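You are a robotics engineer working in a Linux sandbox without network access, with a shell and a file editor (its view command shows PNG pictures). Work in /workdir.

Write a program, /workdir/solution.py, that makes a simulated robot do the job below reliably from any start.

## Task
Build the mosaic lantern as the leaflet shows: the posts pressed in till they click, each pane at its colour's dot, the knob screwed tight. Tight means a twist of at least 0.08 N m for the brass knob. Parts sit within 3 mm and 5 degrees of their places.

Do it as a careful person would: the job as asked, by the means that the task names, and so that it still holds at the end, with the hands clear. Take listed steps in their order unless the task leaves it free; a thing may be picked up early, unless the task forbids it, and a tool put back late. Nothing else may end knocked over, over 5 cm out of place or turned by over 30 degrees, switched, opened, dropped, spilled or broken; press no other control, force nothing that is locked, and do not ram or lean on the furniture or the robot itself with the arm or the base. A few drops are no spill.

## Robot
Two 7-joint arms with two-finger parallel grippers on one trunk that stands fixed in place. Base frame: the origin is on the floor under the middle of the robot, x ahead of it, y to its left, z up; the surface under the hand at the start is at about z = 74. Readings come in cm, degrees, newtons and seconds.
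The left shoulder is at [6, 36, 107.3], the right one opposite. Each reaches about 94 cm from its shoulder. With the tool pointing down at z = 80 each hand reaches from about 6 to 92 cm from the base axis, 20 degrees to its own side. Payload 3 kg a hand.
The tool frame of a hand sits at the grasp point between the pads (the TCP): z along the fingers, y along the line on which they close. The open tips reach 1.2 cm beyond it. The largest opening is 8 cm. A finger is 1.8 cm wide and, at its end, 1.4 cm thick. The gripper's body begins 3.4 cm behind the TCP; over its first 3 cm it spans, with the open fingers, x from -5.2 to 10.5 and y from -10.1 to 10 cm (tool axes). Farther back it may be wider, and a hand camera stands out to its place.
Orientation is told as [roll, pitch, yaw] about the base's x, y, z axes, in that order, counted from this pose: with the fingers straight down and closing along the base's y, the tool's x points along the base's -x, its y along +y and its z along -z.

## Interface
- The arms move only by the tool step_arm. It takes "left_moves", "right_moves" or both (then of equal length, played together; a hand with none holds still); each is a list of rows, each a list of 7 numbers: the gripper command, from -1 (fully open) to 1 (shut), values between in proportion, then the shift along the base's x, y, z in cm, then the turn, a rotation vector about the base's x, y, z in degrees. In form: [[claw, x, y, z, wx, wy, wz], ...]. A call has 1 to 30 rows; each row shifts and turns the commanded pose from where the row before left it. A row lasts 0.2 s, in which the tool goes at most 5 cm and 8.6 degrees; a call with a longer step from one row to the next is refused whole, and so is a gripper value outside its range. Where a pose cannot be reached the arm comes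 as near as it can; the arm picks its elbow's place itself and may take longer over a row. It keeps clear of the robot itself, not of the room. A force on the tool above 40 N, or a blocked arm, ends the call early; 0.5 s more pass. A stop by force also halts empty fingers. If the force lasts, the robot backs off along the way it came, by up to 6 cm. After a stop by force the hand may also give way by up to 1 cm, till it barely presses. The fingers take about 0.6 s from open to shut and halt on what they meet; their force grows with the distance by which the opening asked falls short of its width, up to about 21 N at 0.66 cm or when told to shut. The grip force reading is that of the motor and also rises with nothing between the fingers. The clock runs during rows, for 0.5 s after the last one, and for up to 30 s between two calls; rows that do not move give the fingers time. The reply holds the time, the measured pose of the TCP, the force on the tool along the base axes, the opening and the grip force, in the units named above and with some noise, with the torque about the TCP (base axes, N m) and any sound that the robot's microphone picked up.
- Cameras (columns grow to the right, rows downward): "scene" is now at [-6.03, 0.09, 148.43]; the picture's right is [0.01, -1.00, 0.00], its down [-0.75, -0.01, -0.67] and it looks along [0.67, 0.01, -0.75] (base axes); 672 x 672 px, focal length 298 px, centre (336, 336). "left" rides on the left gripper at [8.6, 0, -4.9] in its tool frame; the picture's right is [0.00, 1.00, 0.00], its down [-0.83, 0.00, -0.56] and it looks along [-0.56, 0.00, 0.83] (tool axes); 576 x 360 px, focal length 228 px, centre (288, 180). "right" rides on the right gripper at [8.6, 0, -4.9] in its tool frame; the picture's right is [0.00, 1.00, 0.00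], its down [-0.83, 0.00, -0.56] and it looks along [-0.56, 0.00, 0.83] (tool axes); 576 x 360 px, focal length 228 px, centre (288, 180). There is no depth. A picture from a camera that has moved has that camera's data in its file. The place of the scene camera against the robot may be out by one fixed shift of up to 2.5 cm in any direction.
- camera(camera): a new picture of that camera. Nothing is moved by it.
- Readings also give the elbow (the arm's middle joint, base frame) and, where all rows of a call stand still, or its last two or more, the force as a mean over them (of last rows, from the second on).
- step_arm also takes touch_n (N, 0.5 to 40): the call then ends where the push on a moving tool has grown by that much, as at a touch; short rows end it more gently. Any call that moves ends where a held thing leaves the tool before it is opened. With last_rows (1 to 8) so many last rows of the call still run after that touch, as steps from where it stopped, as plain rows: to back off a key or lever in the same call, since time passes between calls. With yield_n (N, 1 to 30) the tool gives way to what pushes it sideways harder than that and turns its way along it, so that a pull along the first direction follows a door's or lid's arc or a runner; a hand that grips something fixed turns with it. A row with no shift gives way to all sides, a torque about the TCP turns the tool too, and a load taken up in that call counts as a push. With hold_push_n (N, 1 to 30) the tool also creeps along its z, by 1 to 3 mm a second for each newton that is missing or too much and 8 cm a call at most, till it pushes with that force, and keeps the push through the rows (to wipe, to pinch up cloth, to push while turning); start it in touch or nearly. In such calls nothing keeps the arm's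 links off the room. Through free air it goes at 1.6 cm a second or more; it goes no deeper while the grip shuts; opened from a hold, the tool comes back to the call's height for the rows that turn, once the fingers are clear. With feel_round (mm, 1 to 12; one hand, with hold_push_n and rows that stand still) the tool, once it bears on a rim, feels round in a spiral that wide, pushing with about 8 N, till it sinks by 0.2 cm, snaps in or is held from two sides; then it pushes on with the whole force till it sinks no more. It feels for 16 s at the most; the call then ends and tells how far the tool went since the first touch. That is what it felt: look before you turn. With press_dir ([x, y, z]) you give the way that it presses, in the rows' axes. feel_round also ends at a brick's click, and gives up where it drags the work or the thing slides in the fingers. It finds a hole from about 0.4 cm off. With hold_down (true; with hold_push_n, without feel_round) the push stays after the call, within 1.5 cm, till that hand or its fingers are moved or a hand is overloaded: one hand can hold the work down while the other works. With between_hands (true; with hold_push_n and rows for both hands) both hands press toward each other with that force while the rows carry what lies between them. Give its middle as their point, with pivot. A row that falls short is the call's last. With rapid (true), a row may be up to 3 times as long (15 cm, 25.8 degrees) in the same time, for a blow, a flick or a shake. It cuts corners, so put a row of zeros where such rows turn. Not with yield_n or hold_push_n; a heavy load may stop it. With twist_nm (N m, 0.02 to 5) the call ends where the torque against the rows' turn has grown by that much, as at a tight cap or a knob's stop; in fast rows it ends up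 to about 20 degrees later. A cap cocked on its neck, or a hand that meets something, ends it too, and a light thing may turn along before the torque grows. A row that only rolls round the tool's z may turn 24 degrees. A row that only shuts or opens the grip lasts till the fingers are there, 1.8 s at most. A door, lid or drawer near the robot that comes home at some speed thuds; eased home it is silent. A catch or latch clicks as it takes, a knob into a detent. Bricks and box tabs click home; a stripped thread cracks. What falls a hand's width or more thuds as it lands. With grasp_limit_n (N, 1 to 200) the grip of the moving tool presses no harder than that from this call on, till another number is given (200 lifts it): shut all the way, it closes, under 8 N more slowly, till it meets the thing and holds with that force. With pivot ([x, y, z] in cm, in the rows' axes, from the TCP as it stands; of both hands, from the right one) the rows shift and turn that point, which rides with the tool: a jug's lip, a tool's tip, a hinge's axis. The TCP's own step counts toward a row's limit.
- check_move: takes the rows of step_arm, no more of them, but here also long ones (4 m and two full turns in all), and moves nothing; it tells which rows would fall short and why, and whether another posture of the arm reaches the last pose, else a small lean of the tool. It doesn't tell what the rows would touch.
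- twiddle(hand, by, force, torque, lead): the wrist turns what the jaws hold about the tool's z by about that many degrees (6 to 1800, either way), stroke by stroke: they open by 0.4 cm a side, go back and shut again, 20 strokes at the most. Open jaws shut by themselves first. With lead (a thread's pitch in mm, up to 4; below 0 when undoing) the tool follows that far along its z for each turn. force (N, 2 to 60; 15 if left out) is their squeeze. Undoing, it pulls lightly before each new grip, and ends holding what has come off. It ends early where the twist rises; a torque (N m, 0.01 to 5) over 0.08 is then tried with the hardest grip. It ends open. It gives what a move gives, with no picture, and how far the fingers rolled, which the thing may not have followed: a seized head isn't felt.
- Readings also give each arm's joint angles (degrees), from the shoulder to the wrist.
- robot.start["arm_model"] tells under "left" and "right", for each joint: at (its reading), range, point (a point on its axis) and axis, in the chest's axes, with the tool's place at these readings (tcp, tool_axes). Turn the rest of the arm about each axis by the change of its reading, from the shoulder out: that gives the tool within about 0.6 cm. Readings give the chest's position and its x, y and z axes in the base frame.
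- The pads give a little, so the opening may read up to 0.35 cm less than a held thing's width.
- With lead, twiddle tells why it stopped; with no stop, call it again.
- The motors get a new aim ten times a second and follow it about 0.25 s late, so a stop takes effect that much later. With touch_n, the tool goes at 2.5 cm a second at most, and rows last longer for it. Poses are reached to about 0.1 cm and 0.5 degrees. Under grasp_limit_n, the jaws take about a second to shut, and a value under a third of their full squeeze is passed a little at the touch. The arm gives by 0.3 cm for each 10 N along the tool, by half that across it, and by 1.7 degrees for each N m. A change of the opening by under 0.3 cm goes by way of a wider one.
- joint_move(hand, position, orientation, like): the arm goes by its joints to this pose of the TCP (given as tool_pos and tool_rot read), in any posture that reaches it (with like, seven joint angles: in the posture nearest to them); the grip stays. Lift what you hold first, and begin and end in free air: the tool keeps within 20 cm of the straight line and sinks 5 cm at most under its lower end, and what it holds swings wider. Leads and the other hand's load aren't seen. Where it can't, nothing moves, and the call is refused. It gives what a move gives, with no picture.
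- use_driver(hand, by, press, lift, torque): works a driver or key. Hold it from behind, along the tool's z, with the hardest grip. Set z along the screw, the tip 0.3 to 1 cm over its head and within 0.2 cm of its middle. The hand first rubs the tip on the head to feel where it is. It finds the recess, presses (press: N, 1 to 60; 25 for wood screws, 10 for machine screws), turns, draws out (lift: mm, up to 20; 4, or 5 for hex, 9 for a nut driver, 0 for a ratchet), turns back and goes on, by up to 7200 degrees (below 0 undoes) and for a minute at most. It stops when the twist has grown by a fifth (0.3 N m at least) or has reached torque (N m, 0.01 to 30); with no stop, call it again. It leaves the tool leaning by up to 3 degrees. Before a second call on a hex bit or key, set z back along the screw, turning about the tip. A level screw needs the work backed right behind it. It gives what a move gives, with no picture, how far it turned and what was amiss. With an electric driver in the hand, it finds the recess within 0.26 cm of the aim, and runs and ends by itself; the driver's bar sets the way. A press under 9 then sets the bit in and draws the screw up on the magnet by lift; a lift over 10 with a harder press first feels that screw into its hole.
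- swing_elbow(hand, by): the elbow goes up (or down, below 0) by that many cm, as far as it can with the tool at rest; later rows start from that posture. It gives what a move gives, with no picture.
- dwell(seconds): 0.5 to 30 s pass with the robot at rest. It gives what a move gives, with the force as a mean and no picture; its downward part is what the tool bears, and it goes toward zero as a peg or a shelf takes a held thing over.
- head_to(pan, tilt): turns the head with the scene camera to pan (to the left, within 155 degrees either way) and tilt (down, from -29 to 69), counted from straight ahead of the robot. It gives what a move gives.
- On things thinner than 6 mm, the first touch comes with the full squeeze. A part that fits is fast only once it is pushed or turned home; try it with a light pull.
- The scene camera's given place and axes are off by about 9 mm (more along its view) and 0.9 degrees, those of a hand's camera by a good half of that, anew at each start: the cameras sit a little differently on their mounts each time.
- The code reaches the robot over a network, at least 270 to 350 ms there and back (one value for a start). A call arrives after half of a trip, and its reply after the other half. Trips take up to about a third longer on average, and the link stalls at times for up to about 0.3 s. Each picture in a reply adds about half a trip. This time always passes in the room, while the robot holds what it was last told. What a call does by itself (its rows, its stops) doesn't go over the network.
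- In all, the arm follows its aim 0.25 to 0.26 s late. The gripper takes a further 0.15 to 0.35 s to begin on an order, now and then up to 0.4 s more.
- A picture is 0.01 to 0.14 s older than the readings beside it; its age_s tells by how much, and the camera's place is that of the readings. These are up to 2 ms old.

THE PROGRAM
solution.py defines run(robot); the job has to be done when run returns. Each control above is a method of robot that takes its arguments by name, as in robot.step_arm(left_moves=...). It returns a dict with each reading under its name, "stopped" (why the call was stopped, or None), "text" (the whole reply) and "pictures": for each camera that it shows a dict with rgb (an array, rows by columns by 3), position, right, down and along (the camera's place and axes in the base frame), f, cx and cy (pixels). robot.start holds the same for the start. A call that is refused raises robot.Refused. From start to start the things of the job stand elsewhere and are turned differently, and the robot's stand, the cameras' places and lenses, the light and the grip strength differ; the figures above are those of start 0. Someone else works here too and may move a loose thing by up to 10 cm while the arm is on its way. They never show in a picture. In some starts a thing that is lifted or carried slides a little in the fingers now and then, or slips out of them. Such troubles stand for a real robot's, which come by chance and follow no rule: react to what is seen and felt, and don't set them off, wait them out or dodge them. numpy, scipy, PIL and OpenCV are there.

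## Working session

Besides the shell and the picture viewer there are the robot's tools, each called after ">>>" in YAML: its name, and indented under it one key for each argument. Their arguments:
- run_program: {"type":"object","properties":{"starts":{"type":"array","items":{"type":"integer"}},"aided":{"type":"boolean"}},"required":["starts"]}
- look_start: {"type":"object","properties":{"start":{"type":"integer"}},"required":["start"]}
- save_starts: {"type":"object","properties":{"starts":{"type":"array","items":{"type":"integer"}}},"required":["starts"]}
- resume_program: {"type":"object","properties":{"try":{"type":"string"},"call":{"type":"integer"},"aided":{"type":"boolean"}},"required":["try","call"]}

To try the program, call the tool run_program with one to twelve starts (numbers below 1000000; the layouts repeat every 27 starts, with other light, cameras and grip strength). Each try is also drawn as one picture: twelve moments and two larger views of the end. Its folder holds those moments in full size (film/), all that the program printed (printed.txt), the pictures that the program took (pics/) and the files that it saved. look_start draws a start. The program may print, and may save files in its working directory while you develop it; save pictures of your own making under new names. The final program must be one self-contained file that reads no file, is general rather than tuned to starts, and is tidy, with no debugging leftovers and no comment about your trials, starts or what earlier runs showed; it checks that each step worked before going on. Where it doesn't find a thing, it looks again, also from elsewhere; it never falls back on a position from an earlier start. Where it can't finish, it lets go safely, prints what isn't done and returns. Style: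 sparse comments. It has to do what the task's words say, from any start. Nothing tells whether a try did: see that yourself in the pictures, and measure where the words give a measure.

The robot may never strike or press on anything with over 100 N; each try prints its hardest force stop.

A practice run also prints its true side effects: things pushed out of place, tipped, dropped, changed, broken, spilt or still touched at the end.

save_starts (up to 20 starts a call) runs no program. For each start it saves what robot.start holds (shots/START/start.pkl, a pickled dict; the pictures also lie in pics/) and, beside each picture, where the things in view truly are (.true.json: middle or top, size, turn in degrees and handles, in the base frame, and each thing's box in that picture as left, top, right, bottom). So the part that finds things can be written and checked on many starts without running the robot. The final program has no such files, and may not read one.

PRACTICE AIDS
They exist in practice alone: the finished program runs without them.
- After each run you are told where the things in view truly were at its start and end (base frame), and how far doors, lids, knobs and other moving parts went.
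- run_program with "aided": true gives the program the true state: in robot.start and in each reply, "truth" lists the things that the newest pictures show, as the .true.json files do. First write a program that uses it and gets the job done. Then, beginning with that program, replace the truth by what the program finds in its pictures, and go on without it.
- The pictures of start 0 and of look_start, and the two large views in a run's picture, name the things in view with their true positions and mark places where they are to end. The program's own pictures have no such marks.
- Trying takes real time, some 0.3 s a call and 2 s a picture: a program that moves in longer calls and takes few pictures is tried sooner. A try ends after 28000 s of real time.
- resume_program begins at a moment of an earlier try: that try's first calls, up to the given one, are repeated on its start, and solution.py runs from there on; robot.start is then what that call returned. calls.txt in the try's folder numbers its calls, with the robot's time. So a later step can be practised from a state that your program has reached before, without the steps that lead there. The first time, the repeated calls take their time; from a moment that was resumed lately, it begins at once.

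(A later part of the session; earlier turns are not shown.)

```bash
cd /workdir && wc -l src/*.py && cat build.sh && cat src/a_geom.py
```

```text
  161 src/a_geom.py
  159 src/b_vision.py
  123 src/c_arm.py
  346 src/d_job.py
   53 src/y_truth.py
   48 src/z_debug.py
  890 total
#!/bin/bash
# usage: build.sh [final|truth|debug]
cd /workdir
cat src/a_geom.py src/b_*.py src/c_arm.py src/d_*.py > solution.py
[ "$1" = truth ] && cat src/y_truth.py >> solution.py
[ "$1" != final ] && cat src/z_debug.py >> solution.py
python -m py_compile solution.py && wc -l solution.py
"""Builds the mosaic lantern: candle, six posts, six panes, roof, knob. Units: cm, degrees, newtons."""
import itertools

import cv2
import numpy as np
from scipy.optimize import least_squares
from scipy.spatial import ConvexHull
from scipy.spatial.transform import Rotation

TABLE = 74.0
RIM = 1.8  # height of the base and of both holders
TRAVEL = TABLE + 22.5  # a carried part clears everything with the TCP at this height
PANE_ORDER = ("yellow", "green", "purple")
UP = np.array([0.0, 0.0, 1.0])
FINGERS_DOWN = np.diag([-1.0, 1.0, -1.0, 1.0])


class Trouble(Exception):
    """A step could not be finished."""


# ---------------------------------------------------------------- geometry (poses are 4x4 matrices)

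def shift(x=0.0, y=0.0, z=0.0):
    pose = np.eye(4)
    pose[:3, 3] = x, y, z
    return pose


def turn(x=0.0, y=0.0, z=0.0):
    pose = np.eye(4)
    pose[:3, :3] = cv2.Rodrigues(np.radians([x, y, z]))[0]
    return pose


def inverse(pose):
    return np.linalg.inv(pose)


def apply(pose, points):
    return np.asarray(points, float) @ pose[:3, :3].T + pose[:3, 3]


def turn_between(start, end):
    return Rotation.from_matrix(end[:3, :3] @ start[:3, :3].T).as_rotvec(degrees=True)


def heading(vector):
    return np.degrees(np.arctan2(vector[1], vector[0]))


def direction(yaw):
    return np.array([np.cos(np.radians(yaw)), np.sin(np.radians(yaw)), 0.0])


def spot(pose):
    return pose[:3, 3].copy()


def gap(a, b):
    return float(np.hypot(a[0] - b[0], a[1] - b[1]))


def unit(vector):
    return vector / max(np.linalg.norm(vector), 1e-9)


def tool_at(position, yaw, tilt=0.0):
    """The tool pointing down, leaning by tilt toward the side its camera looks to."""
    return shift(*position) @ turn(z=yaw) @ turn(y=-tilt) @ FINGERS_DOWN


def at_height(pose, z):
    return shift(z=z - pose[2, 3]) @ pose


def rings(*profile, sides=24):
    angles = np.radians(30 + np.arange(sides) * 360 / sides)
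    return np.array([[r * np.cos(a), r * np.sin(a), z] for r, z in profile for a in angles])


def block(x, y, height):
    return np.array(list(itertools.product((-x, x), (-y, y), (0, height))), float)


def skin(pieces, spacing=0.6):
    """Points spread over the surface of convex pieces."""
    points = []
    for piece in pieces:
        for corners in piece[ConvexHull(piece).simplices]:
            n = int(np.ptp(corners, axis=0).max() / spacing) + 2
            weights = np.array([(i, j, n - i - j) for i in range(n + 1) for j in range(n + 1 - i)]) / n
            points.append(weights @ corners)
    points = np.concatenate(points)
    return points[np.unique(np.round(points / spacing), axis=0, return_index=True)[1]]


# ---------------------------------------------------------------- the kit

# Convex pieces of each part, standing on its origin.
SHAPES = {
    "base": [rings((7.8, 0), (7.8, 0.8), (7.5, RIM), sides=6)],
    "candle": [rings((1.9, 0), (1.9, 5.0)), rings((0.1, 5.0), (0.35, 5.6), (0.05, 6.6), sides=6)],
    "post": [rings((0.55, 1.1), (0.55, 10.2), (0.45, 10.3)), rings((0.375, 0), (0.375, 1.1))],
    "pane": [block(2.2, 0.2, 10.0)],
    "roof": [rings((7.6, 0), (7.9, 0.95), (7.9, 1.15), (2.0, 3.6), sides=6), rings((1.92, 3.6), (1.92, 5.5))],
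    "knob": [rings((0.75, 0.45), (1.1, 0.85), (1.25, 1.45), (1.1, 2.05), (0.6, 2.55), (0.1, 2.7)),
             rings((0.75, 0), (0.75, 0.45))],
    "holder": [block(6.8, 4.2, RIM)],
    "rack": [block(3.3, 10.8, RIM)],
}
SKINS = {kind: skin(pieces) for kind, pieces in SHAPES.items()}

# Height of the grasp on the part, width between the pads there, opening for the approach.
GRASPS = {
    "candle": (4.0, 3.72, 6.0),
    "post": (8.0, 1.04, 2.4),
    "pane": (8.4, 0.37, 1.7),
    "roof": (4.9, 3.8, 6.0),
    "knob": (1.6, 2.4, 4.5),
}
SPINS = {"pane": (0, 180), "roof": range(0, 360, 60)}
ANY_SPIN = range(0, 360, 15)

# Places in the base's frame, whose x axis runs through a dot.
DOTS = np.array([6.045 * direction(60 * k) + (RIM + 0.01) * UP for k in range(6)])
DOT_RADIUS = 0.38
RECESS = shift(z=0.6)
HOLES = [turn(z=30 + 60 * k) @ shift(6.0, 0, 0.7) for k in range(6)]
SLOTS = [turn(z=60 * k) @ shift(5.2, 0, 0.6) @ turn(z=90) for k in range(6)]
EAVES = shift(z=10.1)
STUD = shift(z=6.3)  # in the roof's frame, where the knob first bears

# Places in the holders' frames.
HOLDER_HOLES = [shift(x, y, 0.7) for x in (-5, 0, 5) for y in (-2.5, 2.5)]
RACK_SLOTS = [shift(0, 3.6 * k - 9, 0.4) for k in range(6)]


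class Part:
    def __init__(self, kind, pose=None, colour=None):
        self.kind, self.pose, self.colour = kind, pose, colour
        self.seat = None  # its pose in the base's frame, once it is fitted

    def __str__(self):
        return f"{self.colour} {self.kind}" if self.colour else self.kind

    @property
    def position(self):
        return spot(self.pose)

    @property
    def middle(self):
        return apply(self.pose, UP * SHAPES[self.kind][0][:, 2].max() / 2)

    @property
    def upright(self):
        return self.pose[2, 2] > 0.9

    def surface(self):
        return apply(self.pose, SKINS[self.kind])
```

```bash
cd /workdir && cat src/b_vision.py src/c_arm.py
```

```text
# ---------------------------------------------------------------- pictures

CAMERA_PLACE = np.array([8.6, 0.0, -4.9])
WORK_AREA = ((48.0, 92.0), (-48.0, 50.0))
TINTS = {"yellow": (0.5, 0.5, -1.0), "green": (-1.0, 1.0, 0.0), "purple": (0.0, -1.0, 1.0)}


def ramp(values, start, end):
    return np.clip((values - start) / (end - start), 0, 1)


def sample(image, pixels):
    flat = np.nan_to_num(pixels.reshape(-1, 2)).clip(-1e4, 1e4).astype(np.float32)
    padded = np.resize(flat, (len(flat) // 1024 + 1, min(1024, len(flat) + 1), 2))
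    values = cv2.remap(image, padded, None, cv2.INTER_LINEAR).reshape(-1, *image.shape[2:])
    return values[:len(flat)].reshape(pixels.shape[:-1] + image.shape[2:])


def level_grid(xs, ys, z):
    return np.stack(np.broadcast_arrays(xs[:, None], ys[None, :], z), axis=-1)


class Lens:
    """What is learnt about one camera: how it sits on its mount and how it shows the grey mat."""

    def __init__(self):
        self.offset = np.eye(4)
        self.grey = None


class View:
    def __init__(self, picture, arm):
        self.lens, self.tool, self.opening = arm.lens, arm.pose.copy(), arm.width
        self.mount = shift(*apply(arm.pose, CAMERA_PLACE))
        axes = np.transpose([picture["right"], picture["down"], picture["along"]])
        self.mount[:3, :3] = Rotation.from_matrix(axes).as_matrix()
        self.focal, self.centre = picture["f"], np.array([picture["cx"], picture["cy"]]) - 0.5
        self.rgb = cv2.GaussianBlur(picture["rgb"].astype(np.float32), (0, 0), 0.6)
        self.size = np.array(self.rgb.shape[1::-1])
        if self.lens.grey is None:
            self.lens.grey = self.mat_colour()
        self.rgb /= self.lens.grey
        self.maps = {}

    def mat_colour(self):
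        colours = sample(self.rgb, self.project(level_grid(np.arange(54.0, 86), np.arange(-22.0, 22), TABLE)))
        colours = colours[np.ptp(colours, axis=-1) < 0.2 * colours.max(axis=-1)]
        return np.median(colours[colours.mean(axis=1) > 0.7 * np.percentile(colours, 80)], axis=0)

    @property
    def camera(self):
        return self.mount @ self.lens.offset

    def project(self, points):
        camera = self.camera
        local = (points - camera[:3, 3]) @ camera[:3, :3]
        return local[..., :2] / np.maximum(local[..., 2:], 0.5) * self.focal + self.centre

    def shows(self, pixels, border=2):
        return ((pixels > border) & (pixels < self.size - 1 - border)).all(axis=-1)

    def tint(self, colour):
        return self.rgb @ np.float32(TINTS[colour])

    def cover(self, parts, fingers=True):
        """A mask of what these parts and the fingers hide."""
        pieces = [apply(part.pose, piece) for part in parts for piece in SHAPES[part.kind]]
        if fingers:
            pieces += [apply(self.tool, list(itertools.product(*box.T))) for box in hand_boxes(self.opening)[:4]]
        mask = np.zeros(self.rgb.shape[:2], np.float32)
        for piece in pieces:
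            if apply(inverse(self.camera), piece)[:, 2].min() > 0.5:
                cv2.fillConvexPoly(mask, cv2.convexHull(self.project(piece).round().astype(np.int32)), 1.0)
        return mask


# ---------------------------------------------------------------- the base, found by its six dots

def dot_maps(views, xs, ys):
    """For each colour, how much each place at the height of the dots looks like a dot."""
    step = xs[1] - xs[0]
    offsets = np.arange(-round(1 / step), round(1 / step) + 1) * step
    radius = np.hypot(offsets[:, None], offsets)
    disc, ring = radius < 0.28, np.abs(radius - 0.8) < 0.15
    grid = level_grid(xs, ys, TABLE + RIM)
    maps = {colour: np.zeros(grid.shape[:2], np.float32) for colour in TINTS}
    for view in views:
        flat = sample(view.rgb, view.project(grid))
        around = cv2.filter2D(np.ptp(flat, axis=2), -1, ring / ring.sum())
        for colour, weights in TINTS.items():
            inside = cv2.filter2D(flat @ np.float32(weights), -1, disc / disc.sum())
            maps[colour] = np.maximum(maps[colour], ramp(inside - 1.3 * around, 0.02, 0.2))
    return maps


def search_base(views, area, colours=None, yaws=range(0, 60, 3)):
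    """The pose at which the dots show best, and the colour of each dot."""
    step, margin = 0.15, 42
    xs, ys = (np.arange(low - margin * step, high + margin * step, step) for low, high in area)
    maps = {colour: cv2.GaussianBlur(m, (0, 0), 1.0) for colour, m in dot_maps(views, xs, ys).items()}
    patterns = [colours] if colours else [list(order) * 2 for order in itertools.permutations(TINTS)]
    best = (-1, None, None)
    for yaw, pattern in itertools.product(yaws, patterns):
        places = margin + np.round(apply(turn(z=yaw), DOTS)[:, :2] / step).astype(int)
        votes = sum(maps[colour][i:i + len(xs) - 2 * margin, j:j + len(ys) - 2 * margin]
                    for colour, (i, j) in zip(pattern, places))
        i, j = np.unravel_index(votes.argmax(), votes.shape)
        if votes[i, j] > best[0]:
            best = (votes[i, j], shift(xs[margin + i], ys[margin + j], TABLE) @ turn(z=yaw), pattern)
    return best[1:]


def sight_dots(view, pose, colours, others=()):
    """(number, pixel) of each dot that shows whole and round near where the pose has it."""
    offsets = np.arange(-15, 16) * 0.05
    grid = level_grid(offsets, offsets, 0.0)
    radius = np.linalg.norm(grid, axis=-1)
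    hidden, found = view.cover(others), []
    for k, centre in enumerate(apply(pose, DOTS)):
        tint = view.tint(colours[k])
        for _ in range(5):
            pixels = view.project(centre + grid)
            patch = sample(tint, pixels)
            peak = max(np.percentile(patch[radius < 0.4], 85), 1e-3)
            weights = ramp(patch / peak, 0.35, 0.75) * (radius < 0.58)
            centre = centre + np.tensordot(weights, grid) / max(weights.sum(), 1e-6)
        near = pixels[radius < 0.48]
        fill = weights.sum() * 0.05 ** 2 / (np.pi * DOT_RADIUS ** 2)
        alone = np.percentile(patch[np.abs(radius - 0.65) < 0.06], 75) < 0.4 * peak
        if peak > 0.08 and 0.7 < fill < 1.35 and alone and view.shows(near).all() and not sample(hidden, near).any():
            found.append((k, view.project(centre)))
    return found


def dot_errors(sightings, pose):
    dots = apply(pose, DOTS)
    return np.concatenate([view.project(dots[k]) - pixel for view, seen in sightings for k, pixel in seen])


def slid(pose, by):
    return shift(by[0], by[1]) @ pose @ turn(z=by[2])


def fit_base(sightings, pose):
    """The pose that explains the sighted dots, and the typical error left in pixels."""
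    result = least_squares(lambda by: dot_errors(sightings, slid(pose, by)), np.zeros(3), loss="cauchy", f_scale=0.4)
    return slid(pose, result.x), np.percentile(np.abs(result.fun), 75)


def fit_lens(lens, sightings, pose):
    """Finds the camera's true seat on its mount from views of a base that stood still."""
    def errors(values):
        lens.offset = shift(*values[:3]) @ turn(*values[3:6])
        return np.r_[dot_errors(sightings, slid(pose, values[6:])), values[:6] * 0.2]

    result = least_squares(errors, np.zeros(9), loss="soft_l1", f_scale=0.25)
    return slid(pose, result.x[6:]), np.percentile(np.abs(errors(result.x)[:-6]), 75)


# ---------------------------------------------------------------- the arms

def hand_boxes(opening):
    """Lower and upper corners of boxes round the hand, in the tool's frame; the fingertips come first."""
    pad = opening / 2
    return np.array([
        [(-0.95, pad, -0.9), (0.95, pad + 1.45, 1.2)],
        [(-0.95, -pad - 1.45, -0.9), (0.95, -pad, 1.2)],
        [(-1.1, pad + 0.3, -3.4), (1.1, pad + 2.1, -0.9)],
        [(-1.1, -pad - 2.1, -3.4), (1.1, -pad - 0.3, -0.9)],
        [(-2.2, -10.2, -12.0), (2.2, 10.2, -3.4)],
        [(-5.2, -1.8, -9.0), (-2.2, 1.8, -4.2)],
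        [(2.2, -1.8, -10.0), (8.0, 1.8, -6.4)],
        [(7.7, -2.3, -8.5), (10.2, 2.3, -4.6)],
        [(10.2, -2.3, -8.5), (11.6, 2.3, -5.6)],
        [(-5.5, -9.5, -25.0), (5.5, 9.5, -11.0)],
    ])


def hand_clearance(tool, opening, obstacles):
    """The least room between the hand and the obstacle points or (fingers apart) the table."""
    boxes = hand_boxes(opening)
    corners = np.array([list(itertools.product(*box.T)) for box in boxes[4:]]).reshape(-1, 3)
    room = apply(tool, corners)[:, 2].min() - TABLE
    points = apply(inverse(tool), obstacles)
    points = points[(np.abs(points[:, :2]).max(axis=1) < 14) & (points[:, 2] < 4)][:, None]
    if len(points):
        outside = np.maximum(boxes[:, 0] - points, points - boxes[:, 1]).clip(0)
        room = min(room, np.sqrt((outside ** 2).sum(axis=2).min()))
    return room


class Arm:
    def __init__(self, robot, hand):
        self.robot, self.hand = robot, hand
        self.side = 1 if hand == "left" else -1
        self.shoulder = np.array([6.0, 36.0 * self.side, 107.3])
        self.home = tool_at([48, 42 * self.side, TABLE + 30], 0)
        self.lens = Lens()
        self.opening = 8.0
        self.load = None  # the part in the fingers
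        self.hold = None  # its pose in the tool's frame
        self.read(robot.start)

    def read(self, reply):
        self.pose = shift(*reply[self.hand + "_tool_pos"])
        self.pose[:3, :3] = Rotation.from_euler("xyz", reply[self.hand + "_tool_rot"], degrees=True).as_matrix()
        self.pose = self.pose @ FINGERS_DOWN
        self.width = reply[self.hand + "_width"]
        self.force = np.array(reply[self.hand + "_wrist_force"])
        self.text = reply["text"]
        self.stopped = reply["stopped"]
        if self.load:
            self.load.pose = self.pose @ self.hold

    def slack(self, tool):
        """How much farther the elbow could comfortably stretch at this pose."""
        axis = tool[:3, 2]
        reach = spot(tool) - 20.7 * axis - self.shoulder
        return 70.5 - np.linalg.norm(reach - 8.8 * unit(reach - axis * (reach @ axis)))

    def twist(self, tool):
        """The wrist's roll; the joint allows about -205 to 115."""
        roll = self.side * (heading(tool[:3, 1]) - 90 - heading(spot(tool) - self.shoulder))
        return (roll + 225) % 360 - 225

    def strain(self, tool):
        slack, twist = self.slack(tool), self.twist(tool)
        if slack < -0.3 or not -175 < twist < 100:
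            return np.inf
        return 0.5 * max(0, 3 - slack) + ((twist + 10) / 110) ** 2

    def rows(self, start, end, pace):
        """A straight line along which the wrist rolls the way its joint allows."""
        yaws = [heading(spot(p) - self.shoulder) + self.side * self.twist(p) for p in (start, end)]
        lean = turn_between(turn(z=-yaws[0]) @ start, turn(z=-yaws[1]) @ end)
        line, roll = spot(end) - spot(start), yaws[1] - yaws[0]
        n = int(max(np.linalg.norm(line) / pace, (abs(roll) + np.linalg.norm(lean)) / 8)) + 1
        steps = [turn(z=yaws[0] + roll * k / n) @ turn(*lean * k / n) @ turn(z=-yaws[0]) for k in range(n + 1)]
        return [[*line / n, *turn_between(a, b)] for a, b in zip(steps, steps[1:])]

    def play(self, rows, **guard):
        claw = float(np.clip(1 - self.opening / 4, -1, 1))
        for first in range(0, len(rows), 30):
            moves = [[claw, *map(float, row)] for row in rows[first:first + 30]]
            self.read(self.robot.step_arm(**{self.hand + "_moves": moves}, **guard))
            if self.stopped:
                return False
        return True

    def move(self, *goals, pace=4.0, rest=2, **guard):
        """Goes through the goals; False if something ended the move early."""
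        legs = zip((self.pose,) + goals, goals)
        return self.play([row for a, b in legs for row in self.rows(a, b, pace)] + [[0] * 6] * rest, **guard)

    def rise(self, by, **options):
        return self.move(shift(z=by) @ self.pose, **options)

    def travel(self, goal, **guard):
        """Up, across above everything on the table, and down."""
        height = max(TRAVEL, min(self.pose[2, 3], goal[2, 3]))
        over = [at_height(p, height) for p in (self.pose, goal) if p[2, 3] < height - 0.3]
        return self.move(*over, goal, pace=3.0 if self.load else 4.5, **guard)

    def settle(self, goal, point=(0, 0, 0), within=0.05, tries=6):
        """Corrects till a point of the tool's frame stands where the goal has it."""
        for _ in range(tries):
            error = apply(goal, point) - apply(self.pose, point)
            askew = np.linalg.norm(turn_between(self.pose, goal)) > 0.6
            if np.hypot(*error[:2]) < within and abs(error[2]) < 0.15 and not askew:
                break
            if not self.move(goal if askew else shift(*error * (0.8 if np.linalg.norm(error) < 0.25 else 1)) @ self.pose, rest=1):
                return False
        return True

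    def jaws(self, opening, **options):
        self.opening = opening
        self.play([[0] * 6], **options)

    def look(self):
        return View(self.robot.camera(camera=self.hand)["pictures"][self.hand], self)
```

```bash
cd /workdir && cat src/d_job.py src/y_truth.py src/z_debug.py
```

```text
# ---------------------------------------------------------------- the job

# How far above its seat a part first meets the rim of what takes it.
ENTRY = {"candle": 1.2, "post": 1.1, "pane": 1.2, "roof": 0.9, "knob": 0.2}


def passing(points, start, end):
    """How near the level line from start to end comes to the points."""
    line, offsets = (end - start)[:2], points[:, :2] - start[:2]
    along = (offsets @ line / max(line @ line, 1e-9)).clip(0, 1)
    return np.linalg.norm(offsets - along[:, None] * line, axis=1).min()


class Job:
    def __init__(self, robot):
        self.robot = robot
        self.left, self.right = self.arms = Arm(robot, "left"), Arm(robot, "right")
        self.base, self.holder, self.rack = Part("base"), Part("holder"), Part("rack")
        self.candle, self.roof, self.knob = Part("candle"), Part("roof"), Part("knob")
        self.posts = [Part("post") for _ in HOLES]
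        self.panes = [Part("pane") for _ in SLOTS]
        self.parts = [self.base, self.holder, self.rack, self.candle, self.roof, self.knob, *self.posts, *self.panes]
        self.colours = None

    def others(self, *left_out):
        return [part for part in self.parts if part.pose is not None and part not in left_out]

    def obstacles(self, *left_out):
        return np.concatenate([part.surface() for part in self.others(*left_out)])

    def other(self, arm):
        return self.right if arm is self.left else self.left

    def use(self, arm, *places):
        """Stations the other arm clear of the base and of these places, where its camera sees the work."""
        watcher, base = self.other(arm), self.base.position
        out = max(23 + watcher.side * place[1] for place in (base, *places))
        station = tool_at([min(base[0], 68) - 1, watcher.side * out, TRAVEL + 1], -90 * watcher.side, 30)
        if not -1 < watcher.side * (watcher.pose[1, 3] - station[1, 3]) < 4 or watcher.pose[2, 2] < -0.9:
            watcher.opening = 8.0
            watcher.travel(station)
        return arm

    def set_base(self, pose):
        self.base.pose = pose
        for part in self.parts:
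            if part.seat is not None:
                part.pose = pose @ part.seat

    # ------------------------------------------------------------ looking

    def overview(self):
        views = []
        for arm in sorted(self.arms, key=lambda a: a.side * a.pose[1, 3]):
            arm.opening = 8.0
            arm.travel(tool_at([58, 19 * arm.side, TABLE + 30], 0))
            views.append(arm.look())
        return views

    def survey(self):
        views = self.overview()
        self.base.pose, self.colours = search_base(views, WORK_AREA)
        self.find_all(views)

    def near_base(self, view, radius):
        x, y, _ = self.base.position
        yaws = heading(self.base.pose[:3, 0]) + np.arange(-9, 10, 3)
        area = ((x - radius, x + radius), (y - radius, y + radius))
        pose = search_base([view], area, self.colours, yaws)[0]
        return pose, sight_dots(view, pose, self.colours, self.others(self.base))

    def calibrate(self, arm):
        self.use(arm)
        for _ in range(3):
            centre = self.base.position
            outward = unit((centre - arm.shoulder) * (1, 1, 0))
            sightings = []
            for roll, tilt, height, back in ((65, 0, 15, 0), (0, 0, 14.5, 1), (0, 22, 22, 14), (-55, 0, 21, 2),
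                                             (-110, 0, 15, 0)):
                yaw = heading(outward) + arm.side * roll
                tool = tool_at(centre + height * UP - back * direction(yaw), yaw, tilt)
                while arm.slack(tool) < 1:
                    tool = shift(*-0.5 * outward) @ tool
                arm.travel(tool)
                view = arm.look()
                sightings.append((view, self.near_base(view, 2.5)[1]))
            sightings = [(view, seen) for view, seen in sightings if len(seen) > 2]
            if len(sightings) > 3:
                pose, error = fit_lens(arm.lens, sightings, self.base.pose)
                if error < 0.4:
                    return self.set_base(pose)
            arm.lens.offset = np.eye(4)
            self.survey()
            self.use(arm)
        raise Trouble(f"the {arm.hand} camera could not be checked on the base")

    def see_base(self, view):
        pose, seen = self.near_base(view, 1.5)
        if len(seen) < 2:
            return False
        pose, error = fit_base([(view, seen)], pose)
        if error < 0.6:
            self.set_base(pose)
        return error < 0.6

    # ------------------------------------------------------------ choosing how to hold

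    def spins(self, part, pose):
        return [pose @ turn(z=spin) for spin in SPINS.get(part.kind, ANY_SPIN)]

    def cheapest(self, options, opening, obstacles):
        """The (cost, arm, tool) that is best once the room round the hand is counted, on the way down too."""
        best = (np.inf, None, None)
        for cost, arm, tool in sorted(options, key=lambda option: option[0]):
            if cost >= best[0]:
                break
            room = min(hand_clearance(shift(z=z) @ tool, opening, obstacles) for z in (0, 3, 6, 9))
            if room > 0.25 and cost + 2 * max(0, 1.2 - room) < best[0]:
                best = (cost + 2 * max(0, 1.2 - room), arm, tool)
        return best

    def plan_grasp(self, part, target, arms):
        """The arm and tool pose that take the part so that it can be set at the target."""
        height, _, opening = GRASPS[part.kind]
        level = shift(*apply(part.pose, height * UP)) @ turn(z=heading(part.pose[:3, 0]))
        yaws = SPINS["pane"] if part.kind == "pane" else ANY_SPIN
        options = []
        for arm, tilt in itertools.product(arms, (0, 5, 10, 15, 20, 25)):
            for yaw in yaws:
                grip = tool_at((0, 0, 0), yaw, tilt)
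                cost = arm.strain(level @ grip) + 0.08 * tilt
                if cost < np.inf:
                    cost += min(arm.strain(pose @ shift(z=height) @ grip) for pose in self.spins(part, target))
                    options.append((cost, arm, level @ grip))
        _, arm, tool = self.cheapest(options, opening, self.obstacles(part))
        if arm is None:
            raise Trouble(f"no hand can get at the {part}")
        return arm, tool

    def plan_release(self, arm, target):
        """The pose, among those that look the same, in which the held part is best set at the target."""
        part = arm.load
        tools = [pose @ inverse(arm.hold) for pose in self.spins(part, target)]
        options = [(arm.strain(tool) + 0.002 * np.linalg.norm(turn_between(arm.pose, tool)), arm, tool)
                   for tool in tools]
        tool = self.cheapest(options, arm.width + 1.2, self.obstacles(part))[2]
        if tool is None:
            raise Trouble(f"the {part} cannot be brought to its place")
        return tool @ arm.hold

    # ------------------------------------------------------------ taking and putting

    def take(self, part, target, arms):
        _, width, opening = GRASPS[part.kind]
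        for _ in range(5):
            arm, tool = self.plan_grasp(part, target, arms)
            self.use(arm, part.position).opening = opening
            arm.travel(shift(z=SHAPES[part.kind][0][:, 2].max() - GRASPS[part.kind][0] + 4.5) @ tool)
            expected = part.position
            if not self.see(part, arm.look()):
                self.find_again(part)
                continue
            if gap(expected, part.position) > 1.5:
                continue
            arm, tool = self.plan_grasp(part, target, [arm])
            arm.move(shift(z=SHAPES[part.kind][0][:, 2].max() - GRASPS[part.kind][0] + 1.8) @ tool, rest=0)
            if not (arm.move(tool, pace=0.5, touch_n=8, rest=1) and arm.settle(tool, within=0.12, tries=2)):
                arm.rise(6)
                continue
            arm.jaws(0.0)
            if abs(arm.width - width) > 0.3:
                arm.jaws(opening)
                arm.rise(6)
                continue
            arm.load, arm.hold = part, inverse(arm.pose) @ part.pose
            arm.rise(2.5, pace=0.8, rest=0)
            self.check_load(arm)
            self.see_held(arm, arm.look())
            return arm
        raise Trouble(f"the {part} could not be picked up")

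    def let_go(self, arm, by=1.2):
        arm.load = None
        arm.jaws(arm.width + by)

    def check_load(self, arm):
        if arm.width < GRASPS[arm.load.kind][1] - 0.25:
            raise Trouble(f"the {arm.load} slipped out")

    def aim(self, arm, seat):
        """Carries the part over its seat and measures the base and how the part sits in the fingers."""
        part = arm.load
        target = self.plan_release(arm, self.base.pose @ seat)
        tool = at_height(target @ inverse(arm.hold), TRAVEL + (1.5 if part.kind in ("post", "pane") else 0))
        if part.kind in ("post", "pane", "candle"):
            tool[:2, 3] = self.base.position[:2] + 5 * tool[:2, 0] - 20 * tool[:2, 2] + 3 * tool[:2, 1]
        arm.travel(tool)
        self.check_load(arm)
        self.other(arm).look()
        view = arm.look()
        self.see_held(arm, view)
        if not self.see_base(view):
            raise Trouble("the base is not where it was")
        return self.plan_release(arm, self.base.pose @ seat)

    def enter(self, arm, target, nudge=(0, 0)):
        """Lowers the part's foot past the rim; False if it bears on the rim instead."""
        entry, foot = ENTRY[arm.load.kind], spot(arm.hold)
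        tool = target @ inverse(arm.hold)
        tool = shift(*(tool[:3, :2] @ nudge) * (1, 1, 0)) @ tool
        if arm.pose[2, 3] > tool[2, 3] + entry + 3:
            over = at_height(tool, min(arm.pose[2, 3], tool[2, 3] + 12.0))
            if arm.load.kind == "pane":
                arm.move(at_height(tool, arm.pose[2, 3]), over, pace=3, rest=1)
                arm.settle(over, foot, within=0.1, tries=3)
            else:
                arm.move(at_height(tool, arm.pose[2, 3]), shift(z=entry + 3) @ tool, pace=3, rest=0)
        self.check_load(arm)
        arm.move(shift(z=entry + 0.3) @ tool, pace=0.5, touch_n=6, rest=1)
        arm.settle(shift(z=entry + 0.3) @ tool, foot)
        self.check_load(arm)
        self.other(arm).look()
        self.see_held(arm, arm.look())
        arm.rise(-0.8, pace=0.12, touch_n=4, rest=0)
        self.check_load(arm)
        return arm.load.position[2] < target[2, 3] + entry - 0.3

    def insert(self, arm, seat, force):
        part = arm.load
        target = self.aim(arm, seat)
        for nudge in ((0, 0), (0, 0), (0.12, 0), (-0.12, 0), (0, 0.12), (0, -0.12), (0.25, 0), (-0.25, 0)):
            if self.enter(arm, target, nudge):
                break
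            arm.rise(0.4)
        else:
            raise Trouble(f"the {part} does not go in")
        arm.move(at_height(arm.pose, arm.pose[2, 3] + target[2, 3] - part.position[2] - 0.03 * force - 0.2),
                 pace=0.15, touch_n=force, rest=0)
        if abs(part.position[2] - target[2, 3]) > 0.35:
            raise Trouble(f"the {part} is not home")
        part.seat = inverse(self.base.pose) @ target
        part.pose = target

    # ------------------------------------------------------------ the steps

    def choose_site(self):
        """Where the base must stand for both arms to reach all of it, and whether the knob is in the way."""
        start, knob = self.base.position, self.knob.position
        fixed = [part.surface() for part in (self.holder, self.rack, self.roof)]
        allowed = [min(8.6, passing(points, start, start) - 0.05) for points in fixed]
        best = (np.inf, None, None)
        for site in level_grid(np.arange(61, 78, 0.5), np.arange(-15, 16, 0.5), TABLE).reshape(-1, 3):
            left, right = (gap(site, arm.shoulder) for arm in self.arms)
            blocked = gap(site, knob) < 14.5 or passing(knob[None], start, site) < 9.8
            cost = max(0, left - 70) + 0.5 * max(0, right - 74) + 0.1 * gap(start, site) + 3 * blocked
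            if left > 73 or right > 78 or cost > best[0]:
                continue
            if all(passing(points, start, site) > room for points, room in zip(fixed, allowed)):
                cost += sum(0.5 * max(0, 10 - passing(points, site, site)) for points in fixed)
                best = min(best, (cost, site, blocked), key=lambda option: option[0])
        if best[1] is None:
            raise Trouble("there is no room for the base within reach")
        return best[1:]

    def set_aside(self, part, site):
        obstacles = self.obstacles(part)
        places = [place for place in level_grid(np.arange(57.0, 75), np.arange(-28.0, 28), TABLE).reshape(-1, 3)
                  if gap(place, site) > 16 and passing(place[None], self.base.position, site) > 11]
        place = min(places, key=lambda p: gap(p, part.position) + 3 * max(0, 7 - passing(obstacles, p, p)))
        arm = self.take(part, shift(*place), self.arms)
        tool = self.plan_release(arm, shift(*place)) @ inverse(arm.hold)
        arm.travel(shift(z=2) @ tool)
        self.check_load(arm)
        arm.move(shift(z=-0.4) @ tool, pace=0.3, touch_n=4)
        self.let_go(arm)

    def fit_candle(self):
        site, blocked = self.choose_site()
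        if blocked:
            self.set_aside(self.knob, site)
        arm = self.take(self.candle, self.base.pose @ RECESS, self.arms)
        self.insert(arm, RECESS, 4)
        pull = (site - self.base.position) * (1, 1, 0)
        arm.move(shift(*pull + 0.1 * UP) @ arm.pose, pace=0.5, touch_n=20)
        self.set_base(shift(*(self.candle.position - self.base.position) * (1, 1, 0)) @ self.base.pose)
        self.let_go(arm)
        arm.move(at_height(arm.pose, TRAVEL))
        self.see_base(arm.look())

    def fit_post(self, hole):
        post = min((p for p in self.posts if p.seat is None), key=lambda p: gap(p.position, self.left.shoulder))
        arm = self.take(post, self.base.pose @ hole, [self.left])
        self.insert(arm, hole, 14)
        self.let_go(arm)

    def fit_pane(self, k):
        pane = next(p for p in self.panes if p.seat is None and p.colour == self.colours[k])
        arm = self.take(pane, self.base.pose @ SLOTS[k], [self.left])
        self.insert(arm, SLOTS[k], 5)
        self.let_go(arm)

    def fit_roof(self):
        arm = self.take(self.roof, self.base.pose @ EAVES, [self.right])
        self.insert(arm, EAVES, 6)
        self.let_go(arm)

    def fit_knob(self):
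        arm = self.take(self.knob, self.roof.pose @ STUD, [self.right])
        target = self.aim(arm, EAVES @ STUD)
        tool = target @ inverse(arm.hold)
        arm.move(shift(z=0.8) @ tool, pace=0.5, touch_n=6)
        arm.settle(shift(z=0.8) @ tool, spot(arm.hold))
        arm.rise(-1.3, pace=0.12, touch_n=4)
        self.check_load(arm)
        arm.load = None
        for _ in range(3):
            arm.read(self.robot.twiddle(hand=arm.hand, by=1440, force=15, torque=0.14, lead=1.0))
            if "torque" in (arm.stopped or ""):
                break
        arm.opening = 5
        arm.rise(4, pace=1)

    def build(self):
        self.survey()
        for arm in self.arms:
            self.calibrate(arm)
        self.fit_candle()
        for hole in sorted(HOLES, key=lambda h: -gap(spot(self.base.pose @ h), self.left.shoulder)):
            self.fit_post(hole)
        for colour in PANE_ORDER:
            for k in range(6):
                if self.colours[k] == colour:
                    self.fit_pane(k)
        self.fit_roof()
        self.fit_knob()
        self.overview()


def run(robot):
    job = Job(robot)
    try:
        job.build()
    except Trouble as trouble:
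        print("Not done:", trouble)
        job.overview()

# ======== dev only: perception from the truth
def _name(part): return {'base':'lantern base','candle':'pillar candle','roof':'lantern roof','knob':'brass knob','post':'brass post'}.get(part.kind) or f'{part.colour} mosaic pane'
def _pose(t):
    dy=90 if 'lantern' in t['name'] else 0
    return shift(t['centre'][0],t['centre'][1],t['centre'][2]-t['size'][2]/2)@turn(z=t['yaw']+dy)
def _find_all(self,views):
    T=list({(t['name'],tuple(t['centre'])):t for v in views for t in v.truth}.values())
    for p in(self.candle,self.roof,self.knob):
        if p.seat is None: p.pose=_pose([t for t in T if t['name']==_name(p)][0])
    for L,n,h in((self.posts,'brass post',self.holder),(self.panes,'mosaic pane',self.rack)):
        ts=[t for t in T if n in t['name']]
        for p,t in zip(L,ts):
            p.pose=_pose(t)
            if p.kind=='pane': p.colour=t['name'].split()[0]
        c=np.mean([t['centre'] for t in ts],0); h.pose=shift(c[0],c[1],74)@turn(z=ts[0]['yaw'])
def _see(self,part,view):
    ts=[t for t in view.truth if t['name']==_name(part)]
    if not ts: return False
    t=min(ts,key=lambda t:gap(t['centre'],part.position))
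    if gap(t['centre'],part.position)>1.0: print('!!MOVED',part,part.position.round(1),t['centre'])
    if t['tilt']>10: raise Trouble(f'{part} lies {t}')
    part.pose=_pose(t); return True
def _see_held(self,arm,view):
    part=arm.load; ts=[t for t in view.truth if t['name']==_name(part)]
    if not ts: print('held not in truth'); return
    t=min(ts,key=lambda t:np.linalg.norm(np.array(t['centre'])-part.middle)); d=spot(_pose(t))-part.position
    dl=d@arm.pose[:3,:3]
    (print if np.abs(dl).max()>0.25 or t['tilt']>1 else dbg)('   held',arm.reply['t'],part,'d(tool)',dl.round(2),'tilt',t['tilt'])
    if np.abs(dl).max()>0.15: arm.hold=shift(dl[0],0,dl[2])@arm.hold
    arm.hold[1,3]=0 if part.kind!='roof' else arm.hold[1,3]
def _find_again(self,part):
    print('!!AGAIN',part)
    for v in self.overview():
        if _see(self,part,v): return
Job.find_all=_find_all; Job.see=_see; Job.see_held=_see_held; Job.find_again=_find_again
def _skip(name):
    f=getattr(Job,name)
    def g(self,*a):
        try: f(self,*a)
        except Trouble as e:
            print('!!SKIP',name,e)
            for arm in self.arms:
                if arm.load:
                    p=arm.load; arm.load=None
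                    if arm.width>0.2: raise
                    V=self.overview()
                    print('   now',[(t['centre'],t['yaw'],t['tilt']) for t in V[0].truth if t['name']==_name(p) and (t['tilt']>6 or p.kind not in('post','pane'))])
                    if p.kind in('post','pane'): p.seat=shift(0,0,-60); p.pose=self.base.pose@p.seat
                    elif p.kind=='candle' or p.kind=='roof': raise
                    _see(self,self.base,V[0]) if 0 else None
    setattr(Job,name,g)
for _n in('fit_candle','fit_post','fit_pane','fit_roof','fit_knob'): _skip(_n)

# ======== dev only: logging
import pickle as _pk, sys as _sys, traceback as _tb
_LOG=open('log.txt','w'); _N=[0,0]; _JOB=[None]; _LAST={}
_print=print
def print(*a,**k):
    _print(*a,**k); _print(*a,**k,file=_LOG,flush=True)
def dbg(*a): _print(*a,file=_LOG,flush=True)
def _who(d=2):
    f=_sys._getframe(d); n=[]
    while f and len(n)<12:
        if f.f_code.co_name not in('run','_run','build','<module>','move','rise','play','_w','<genexpr>','<listcomp>','_read','read'): n.append(f.f_code.co_name)
        if f.f_code.co_name in('build','run'): break
        f=f.f_back
    return '<'.join(n[:4])
_read0=Arm.read
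def _read(self,reply):
    _read0(self,reply); self.reply=reply
    extra=[l for l in reply['text'].split('\n') if not l.startswith(('t:','left_','right_','chest','head','left joints','right joints','stops so far'))]
    s=' '.join(extra).replace('; the commanded pose now lies on the row\'s line, as far along as the tool got','').replace('the force on the tool changed by as much as was asked','TOUCH')
    h=self.hand
    dbg(f"{reply['t']:.1f} {h[0]} {_who()} p{reply[h+'_tool_pos']} r{reply[h+'_tool_rot']} F{reply[h+'_wrist_force']} w{self.width} j4 {reply[h+'_joint angles'][3]} j7 {reply[h+'_joint angles'][6]} {s}")
    if reply['stopped'] and 'as much as was asked' not in reply['stopped'] and 'torque asked' not in reply['stopped']: _print('!!STOP',reply['t'],_who(),reply['stopped'][:150])
Arm.read=_read
def _look(self):
    r=self.robot.camera(camera=self.hand); pic=r['pictures'][self.hand]; v=View(pic,self); v.truth=r.get('truth'); _N[0]+=1; v.n=_N[0]
    tag=_sys._getframe(1).f_code.co_name; job=_JOB[0]
    meta={k:x for k,x in pic.items() if k!='rgb'}
    _pk.dump(dict(png=cv2.imencode('.png',pic['rgb'])[1],pic=meta,hand=self.hand,pose=self.pose,width=self.width,truth=v.truth,offset=self.lens.offset,grey=self.lens.grey,
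        t=self.reply['t'],who=_who(1),hold=self.hold if self.load else None,load=job.parts.index(self.load) if self.load else None,colours=job.colours,
        parts=[(p.kind,p.colour,p.pose,p.seat) for p in job.parts]),open(f'v{_N[0]:03d}_{tag}.pkl','wb'))
    dbg('   PIC',_N[0],tag)
    return v
Arm.look=_look
_init0=Job.__init__
def _init(self,robot): _JOB[0]=self; _init0(self,robot)
Job.__init__=_init
def _wrap(cls,name,show):
    f=getattr(cls,name)
    def _w(self,*a,**k):
        r=f(self,*a,**k); show(self,r,*a); return r
    setattr(cls,name,_w)
_wrap(Job,'see_base',lambda s,r,*a:dbg('   base',r,s.base.position.round(3),round(heading(s.base.pose[:3,0]),2)))
_wrap(Job,'calibrate',lambda s,r,arm:dbg('   cal',arm.hand,spot(arm.lens.offset).round(3),turn_between(np.eye(4),arm.lens.offset).round(2),s.base.position.round(3),round(heading(s.base.pose[:3,0]),2)))
def _enter(s,r,arm,target,*a):
    dbg('   enter',arm.load,r,*a,(arm.load.position-spot(target)).round(2))
    if not r: _print('  rim',arm.load,arm.reply['t'],*a)
_wrap(Job,'enter',_enter)
```

```bash
cd /workdir && ls runs/015_start1 | head -100 && cat dev/kit.py dev/pv.py && grep -n "see_base\|   base\|PIC" runs/015_start1/log.txt | tail -30
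```

```text
calls.txt
film
film.png
log.txt
pics
printed.txt
solution.py
v001_overview.pkl
v002_overview.pkl
v003_calibrate.pkl
v004_calibrate.pkl
v005_calibrate.pkl
v006_calibrate.pkl
v007_calibrate.pkl
v008_calibrate.pkl
v009_calibrate.pkl
v010_calibrate.pkl
v011_calibrate.pkl
v012_calibrate.pkl
v013_take.pkl
v014_take.pkl
v015_aim.pkl
v016_aim.pkl
v017_enter.pkl
v018_enter.pkl
v019_fit_candle.pkl
v020_take.pkl
v021_take.pkl
v022_aim.pkl
v023_aim.pkl
v024_enter.pkl
v025_enter.pkl
v026_take.pkl
v027_take.pkl
v028_aim.pkl
v029_aim.pkl
v030_enter.pkl
v031_enter.pkl
v032_take.pkl
v033_take.pkl
v034_aim.pkl
v035_aim.pkl
v036_enter.pkl
v037_enter.pkl
v038_take.pkl
v039_take.pkl
v040_aim.pkl
v041_aim.pkl
v042_enter.pkl
v043_enter.pkl
v044_take.pkl
v045_take.pkl
v046_aim.pkl
v047_aim.pkl
v048_enter.pkl
v049_enter.pkl
v050_take.pkl
v051_take.pkl
v052_aim.pkl
v053_aim.pkl
v054_enter.pkl
v055_enter.pkl
v056_take.pkl
v057_take.pkl
v058_aim.pkl
v059_aim.pkl
v060_enter.pkl
v061_enter.pkl
v062_enter.pkl
v063_enter.pkl
v064_take.pkl
v065_take.pkl
v066_aim.pkl
v067_aim.pkl
v068_enter.pkl
v069_enter.pkl
v070_take.pkl
v071_take.pkl
v072_aim.pkl
v073_aim.pkl
v074_enter.pkl
v075_enter.pkl
v076_take.pkl
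v077_take.pkl
v078_aim.pkl
v079_aim.pkl
v080_enter.pkl
v081_enter.pkl
v082_enter.pkl
v083_enter.pkl
v084_take.pkl
v085_take.pkl
v086_aim.pkl
v087_aim.pkl
v088_overview.pkl
v089_overview.pkl
import sys,json,pickle,glob,time,os,types
from PIL import Image, ImageDraw
for f in ('a_geom','b_vision','b_wshape','c_arm'):
    if os.path.exists(f'/workdir/src/{f}.py'): exec(compile(open(f'/workdir/src/{f}.py').read(),f'/workdir/src/{f}.py','exec'))
np.set_printoptions(suppress=True,linewidth=200,precision=3)
def load(f): return pickle.load(open(f,'rb'))
def mkarm(read,h):
    read=dict(read); read.setdefault('text',''); read.setdefault('stopped',None)
    return Arm(types.SimpleNamespace(start=read),h)
def startviews(s):
    d=load(f'/workdir/shots/{s}/start.pkl'); out=[]
    for h in('left','right'):
        a=mkarm(d,h)
        if abs(a.pose[1,3])<50: out.append(View(d['pictures'][h],a))
    return out
def starttruth(s):
    T={}
    for c in ['scene','left','right']:
        for t in json.load(open(f'/workdir/shots/{s}/pics/000_{c}.true.json'))['things']: T[(t['name'],tuple(t['centre']))]=t
    return list(T.values())
def tr(T,n): return [t for t in T if n in t['name']]
def yawof(p): return heading(p[:3,0])
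import sys,pickle,cv2,numpy as np
from PIL import Image, ImageDraw
out,cols,sc=sys.argv[1],int(sys.argv[2]),float(sys.argv[3]); ims=[]
for f in sys.argv[4:]:
    im=Image.fromarray(cv2.imdecode(pickle.load(open(f,'rb'))['png'],1)).rotate(180); im=im.resize((int(im.width*sc),int(im.height*sc)),Image.LANCZOS)
    ImageDraw.Draw(im).text((3,3),f.replace('runs/',''),fill=(255,255,0)); ims.append(im)
w,h=ims[0].size; W=Image.new('RGB',(w*cols,h*((len(ims)+cols-1)//cols)))
for i,im in enumerate(ims): W.paste(im,((i%cols)*w,(i//cols)*h))
W.save(out)
241:   PIC 64 take
247:   PIC 65 take
250:   PIC 66 aim
251:   PIC 67 aim
253:   base True [66.09  -0.239 74.   ] 9.57
257:   PIC 68 enter
258:   PIC 69 enter
265:   PIC 70 take
271:   PIC 71 take
274:   PIC 72 aim
275:   PIC 73 aim
277:   base True [66.107 -0.242 74.   ] 9.51
283:   PIC 74 enter
284:   PIC 75 enter
291:   PIC 76 take
297:   PIC 77 take
300:   PIC 78 aim
301:   PIC 79 aim
303:   base True [66.115 -0.201 74.   ] 9.51
309:   PIC 80 enter
310:   PIC 81 enter
317:   PIC 82 enter
318:   PIC 83 enter
325:   PIC 84 take
331:   PIC 85 take
334:   PIC 86 aim
335:   PIC 87 aim
337:   base False [66.115 -0.201 74.   ] 9.51
341:   PIC 88 overview
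343:   PIC 89 overview
```

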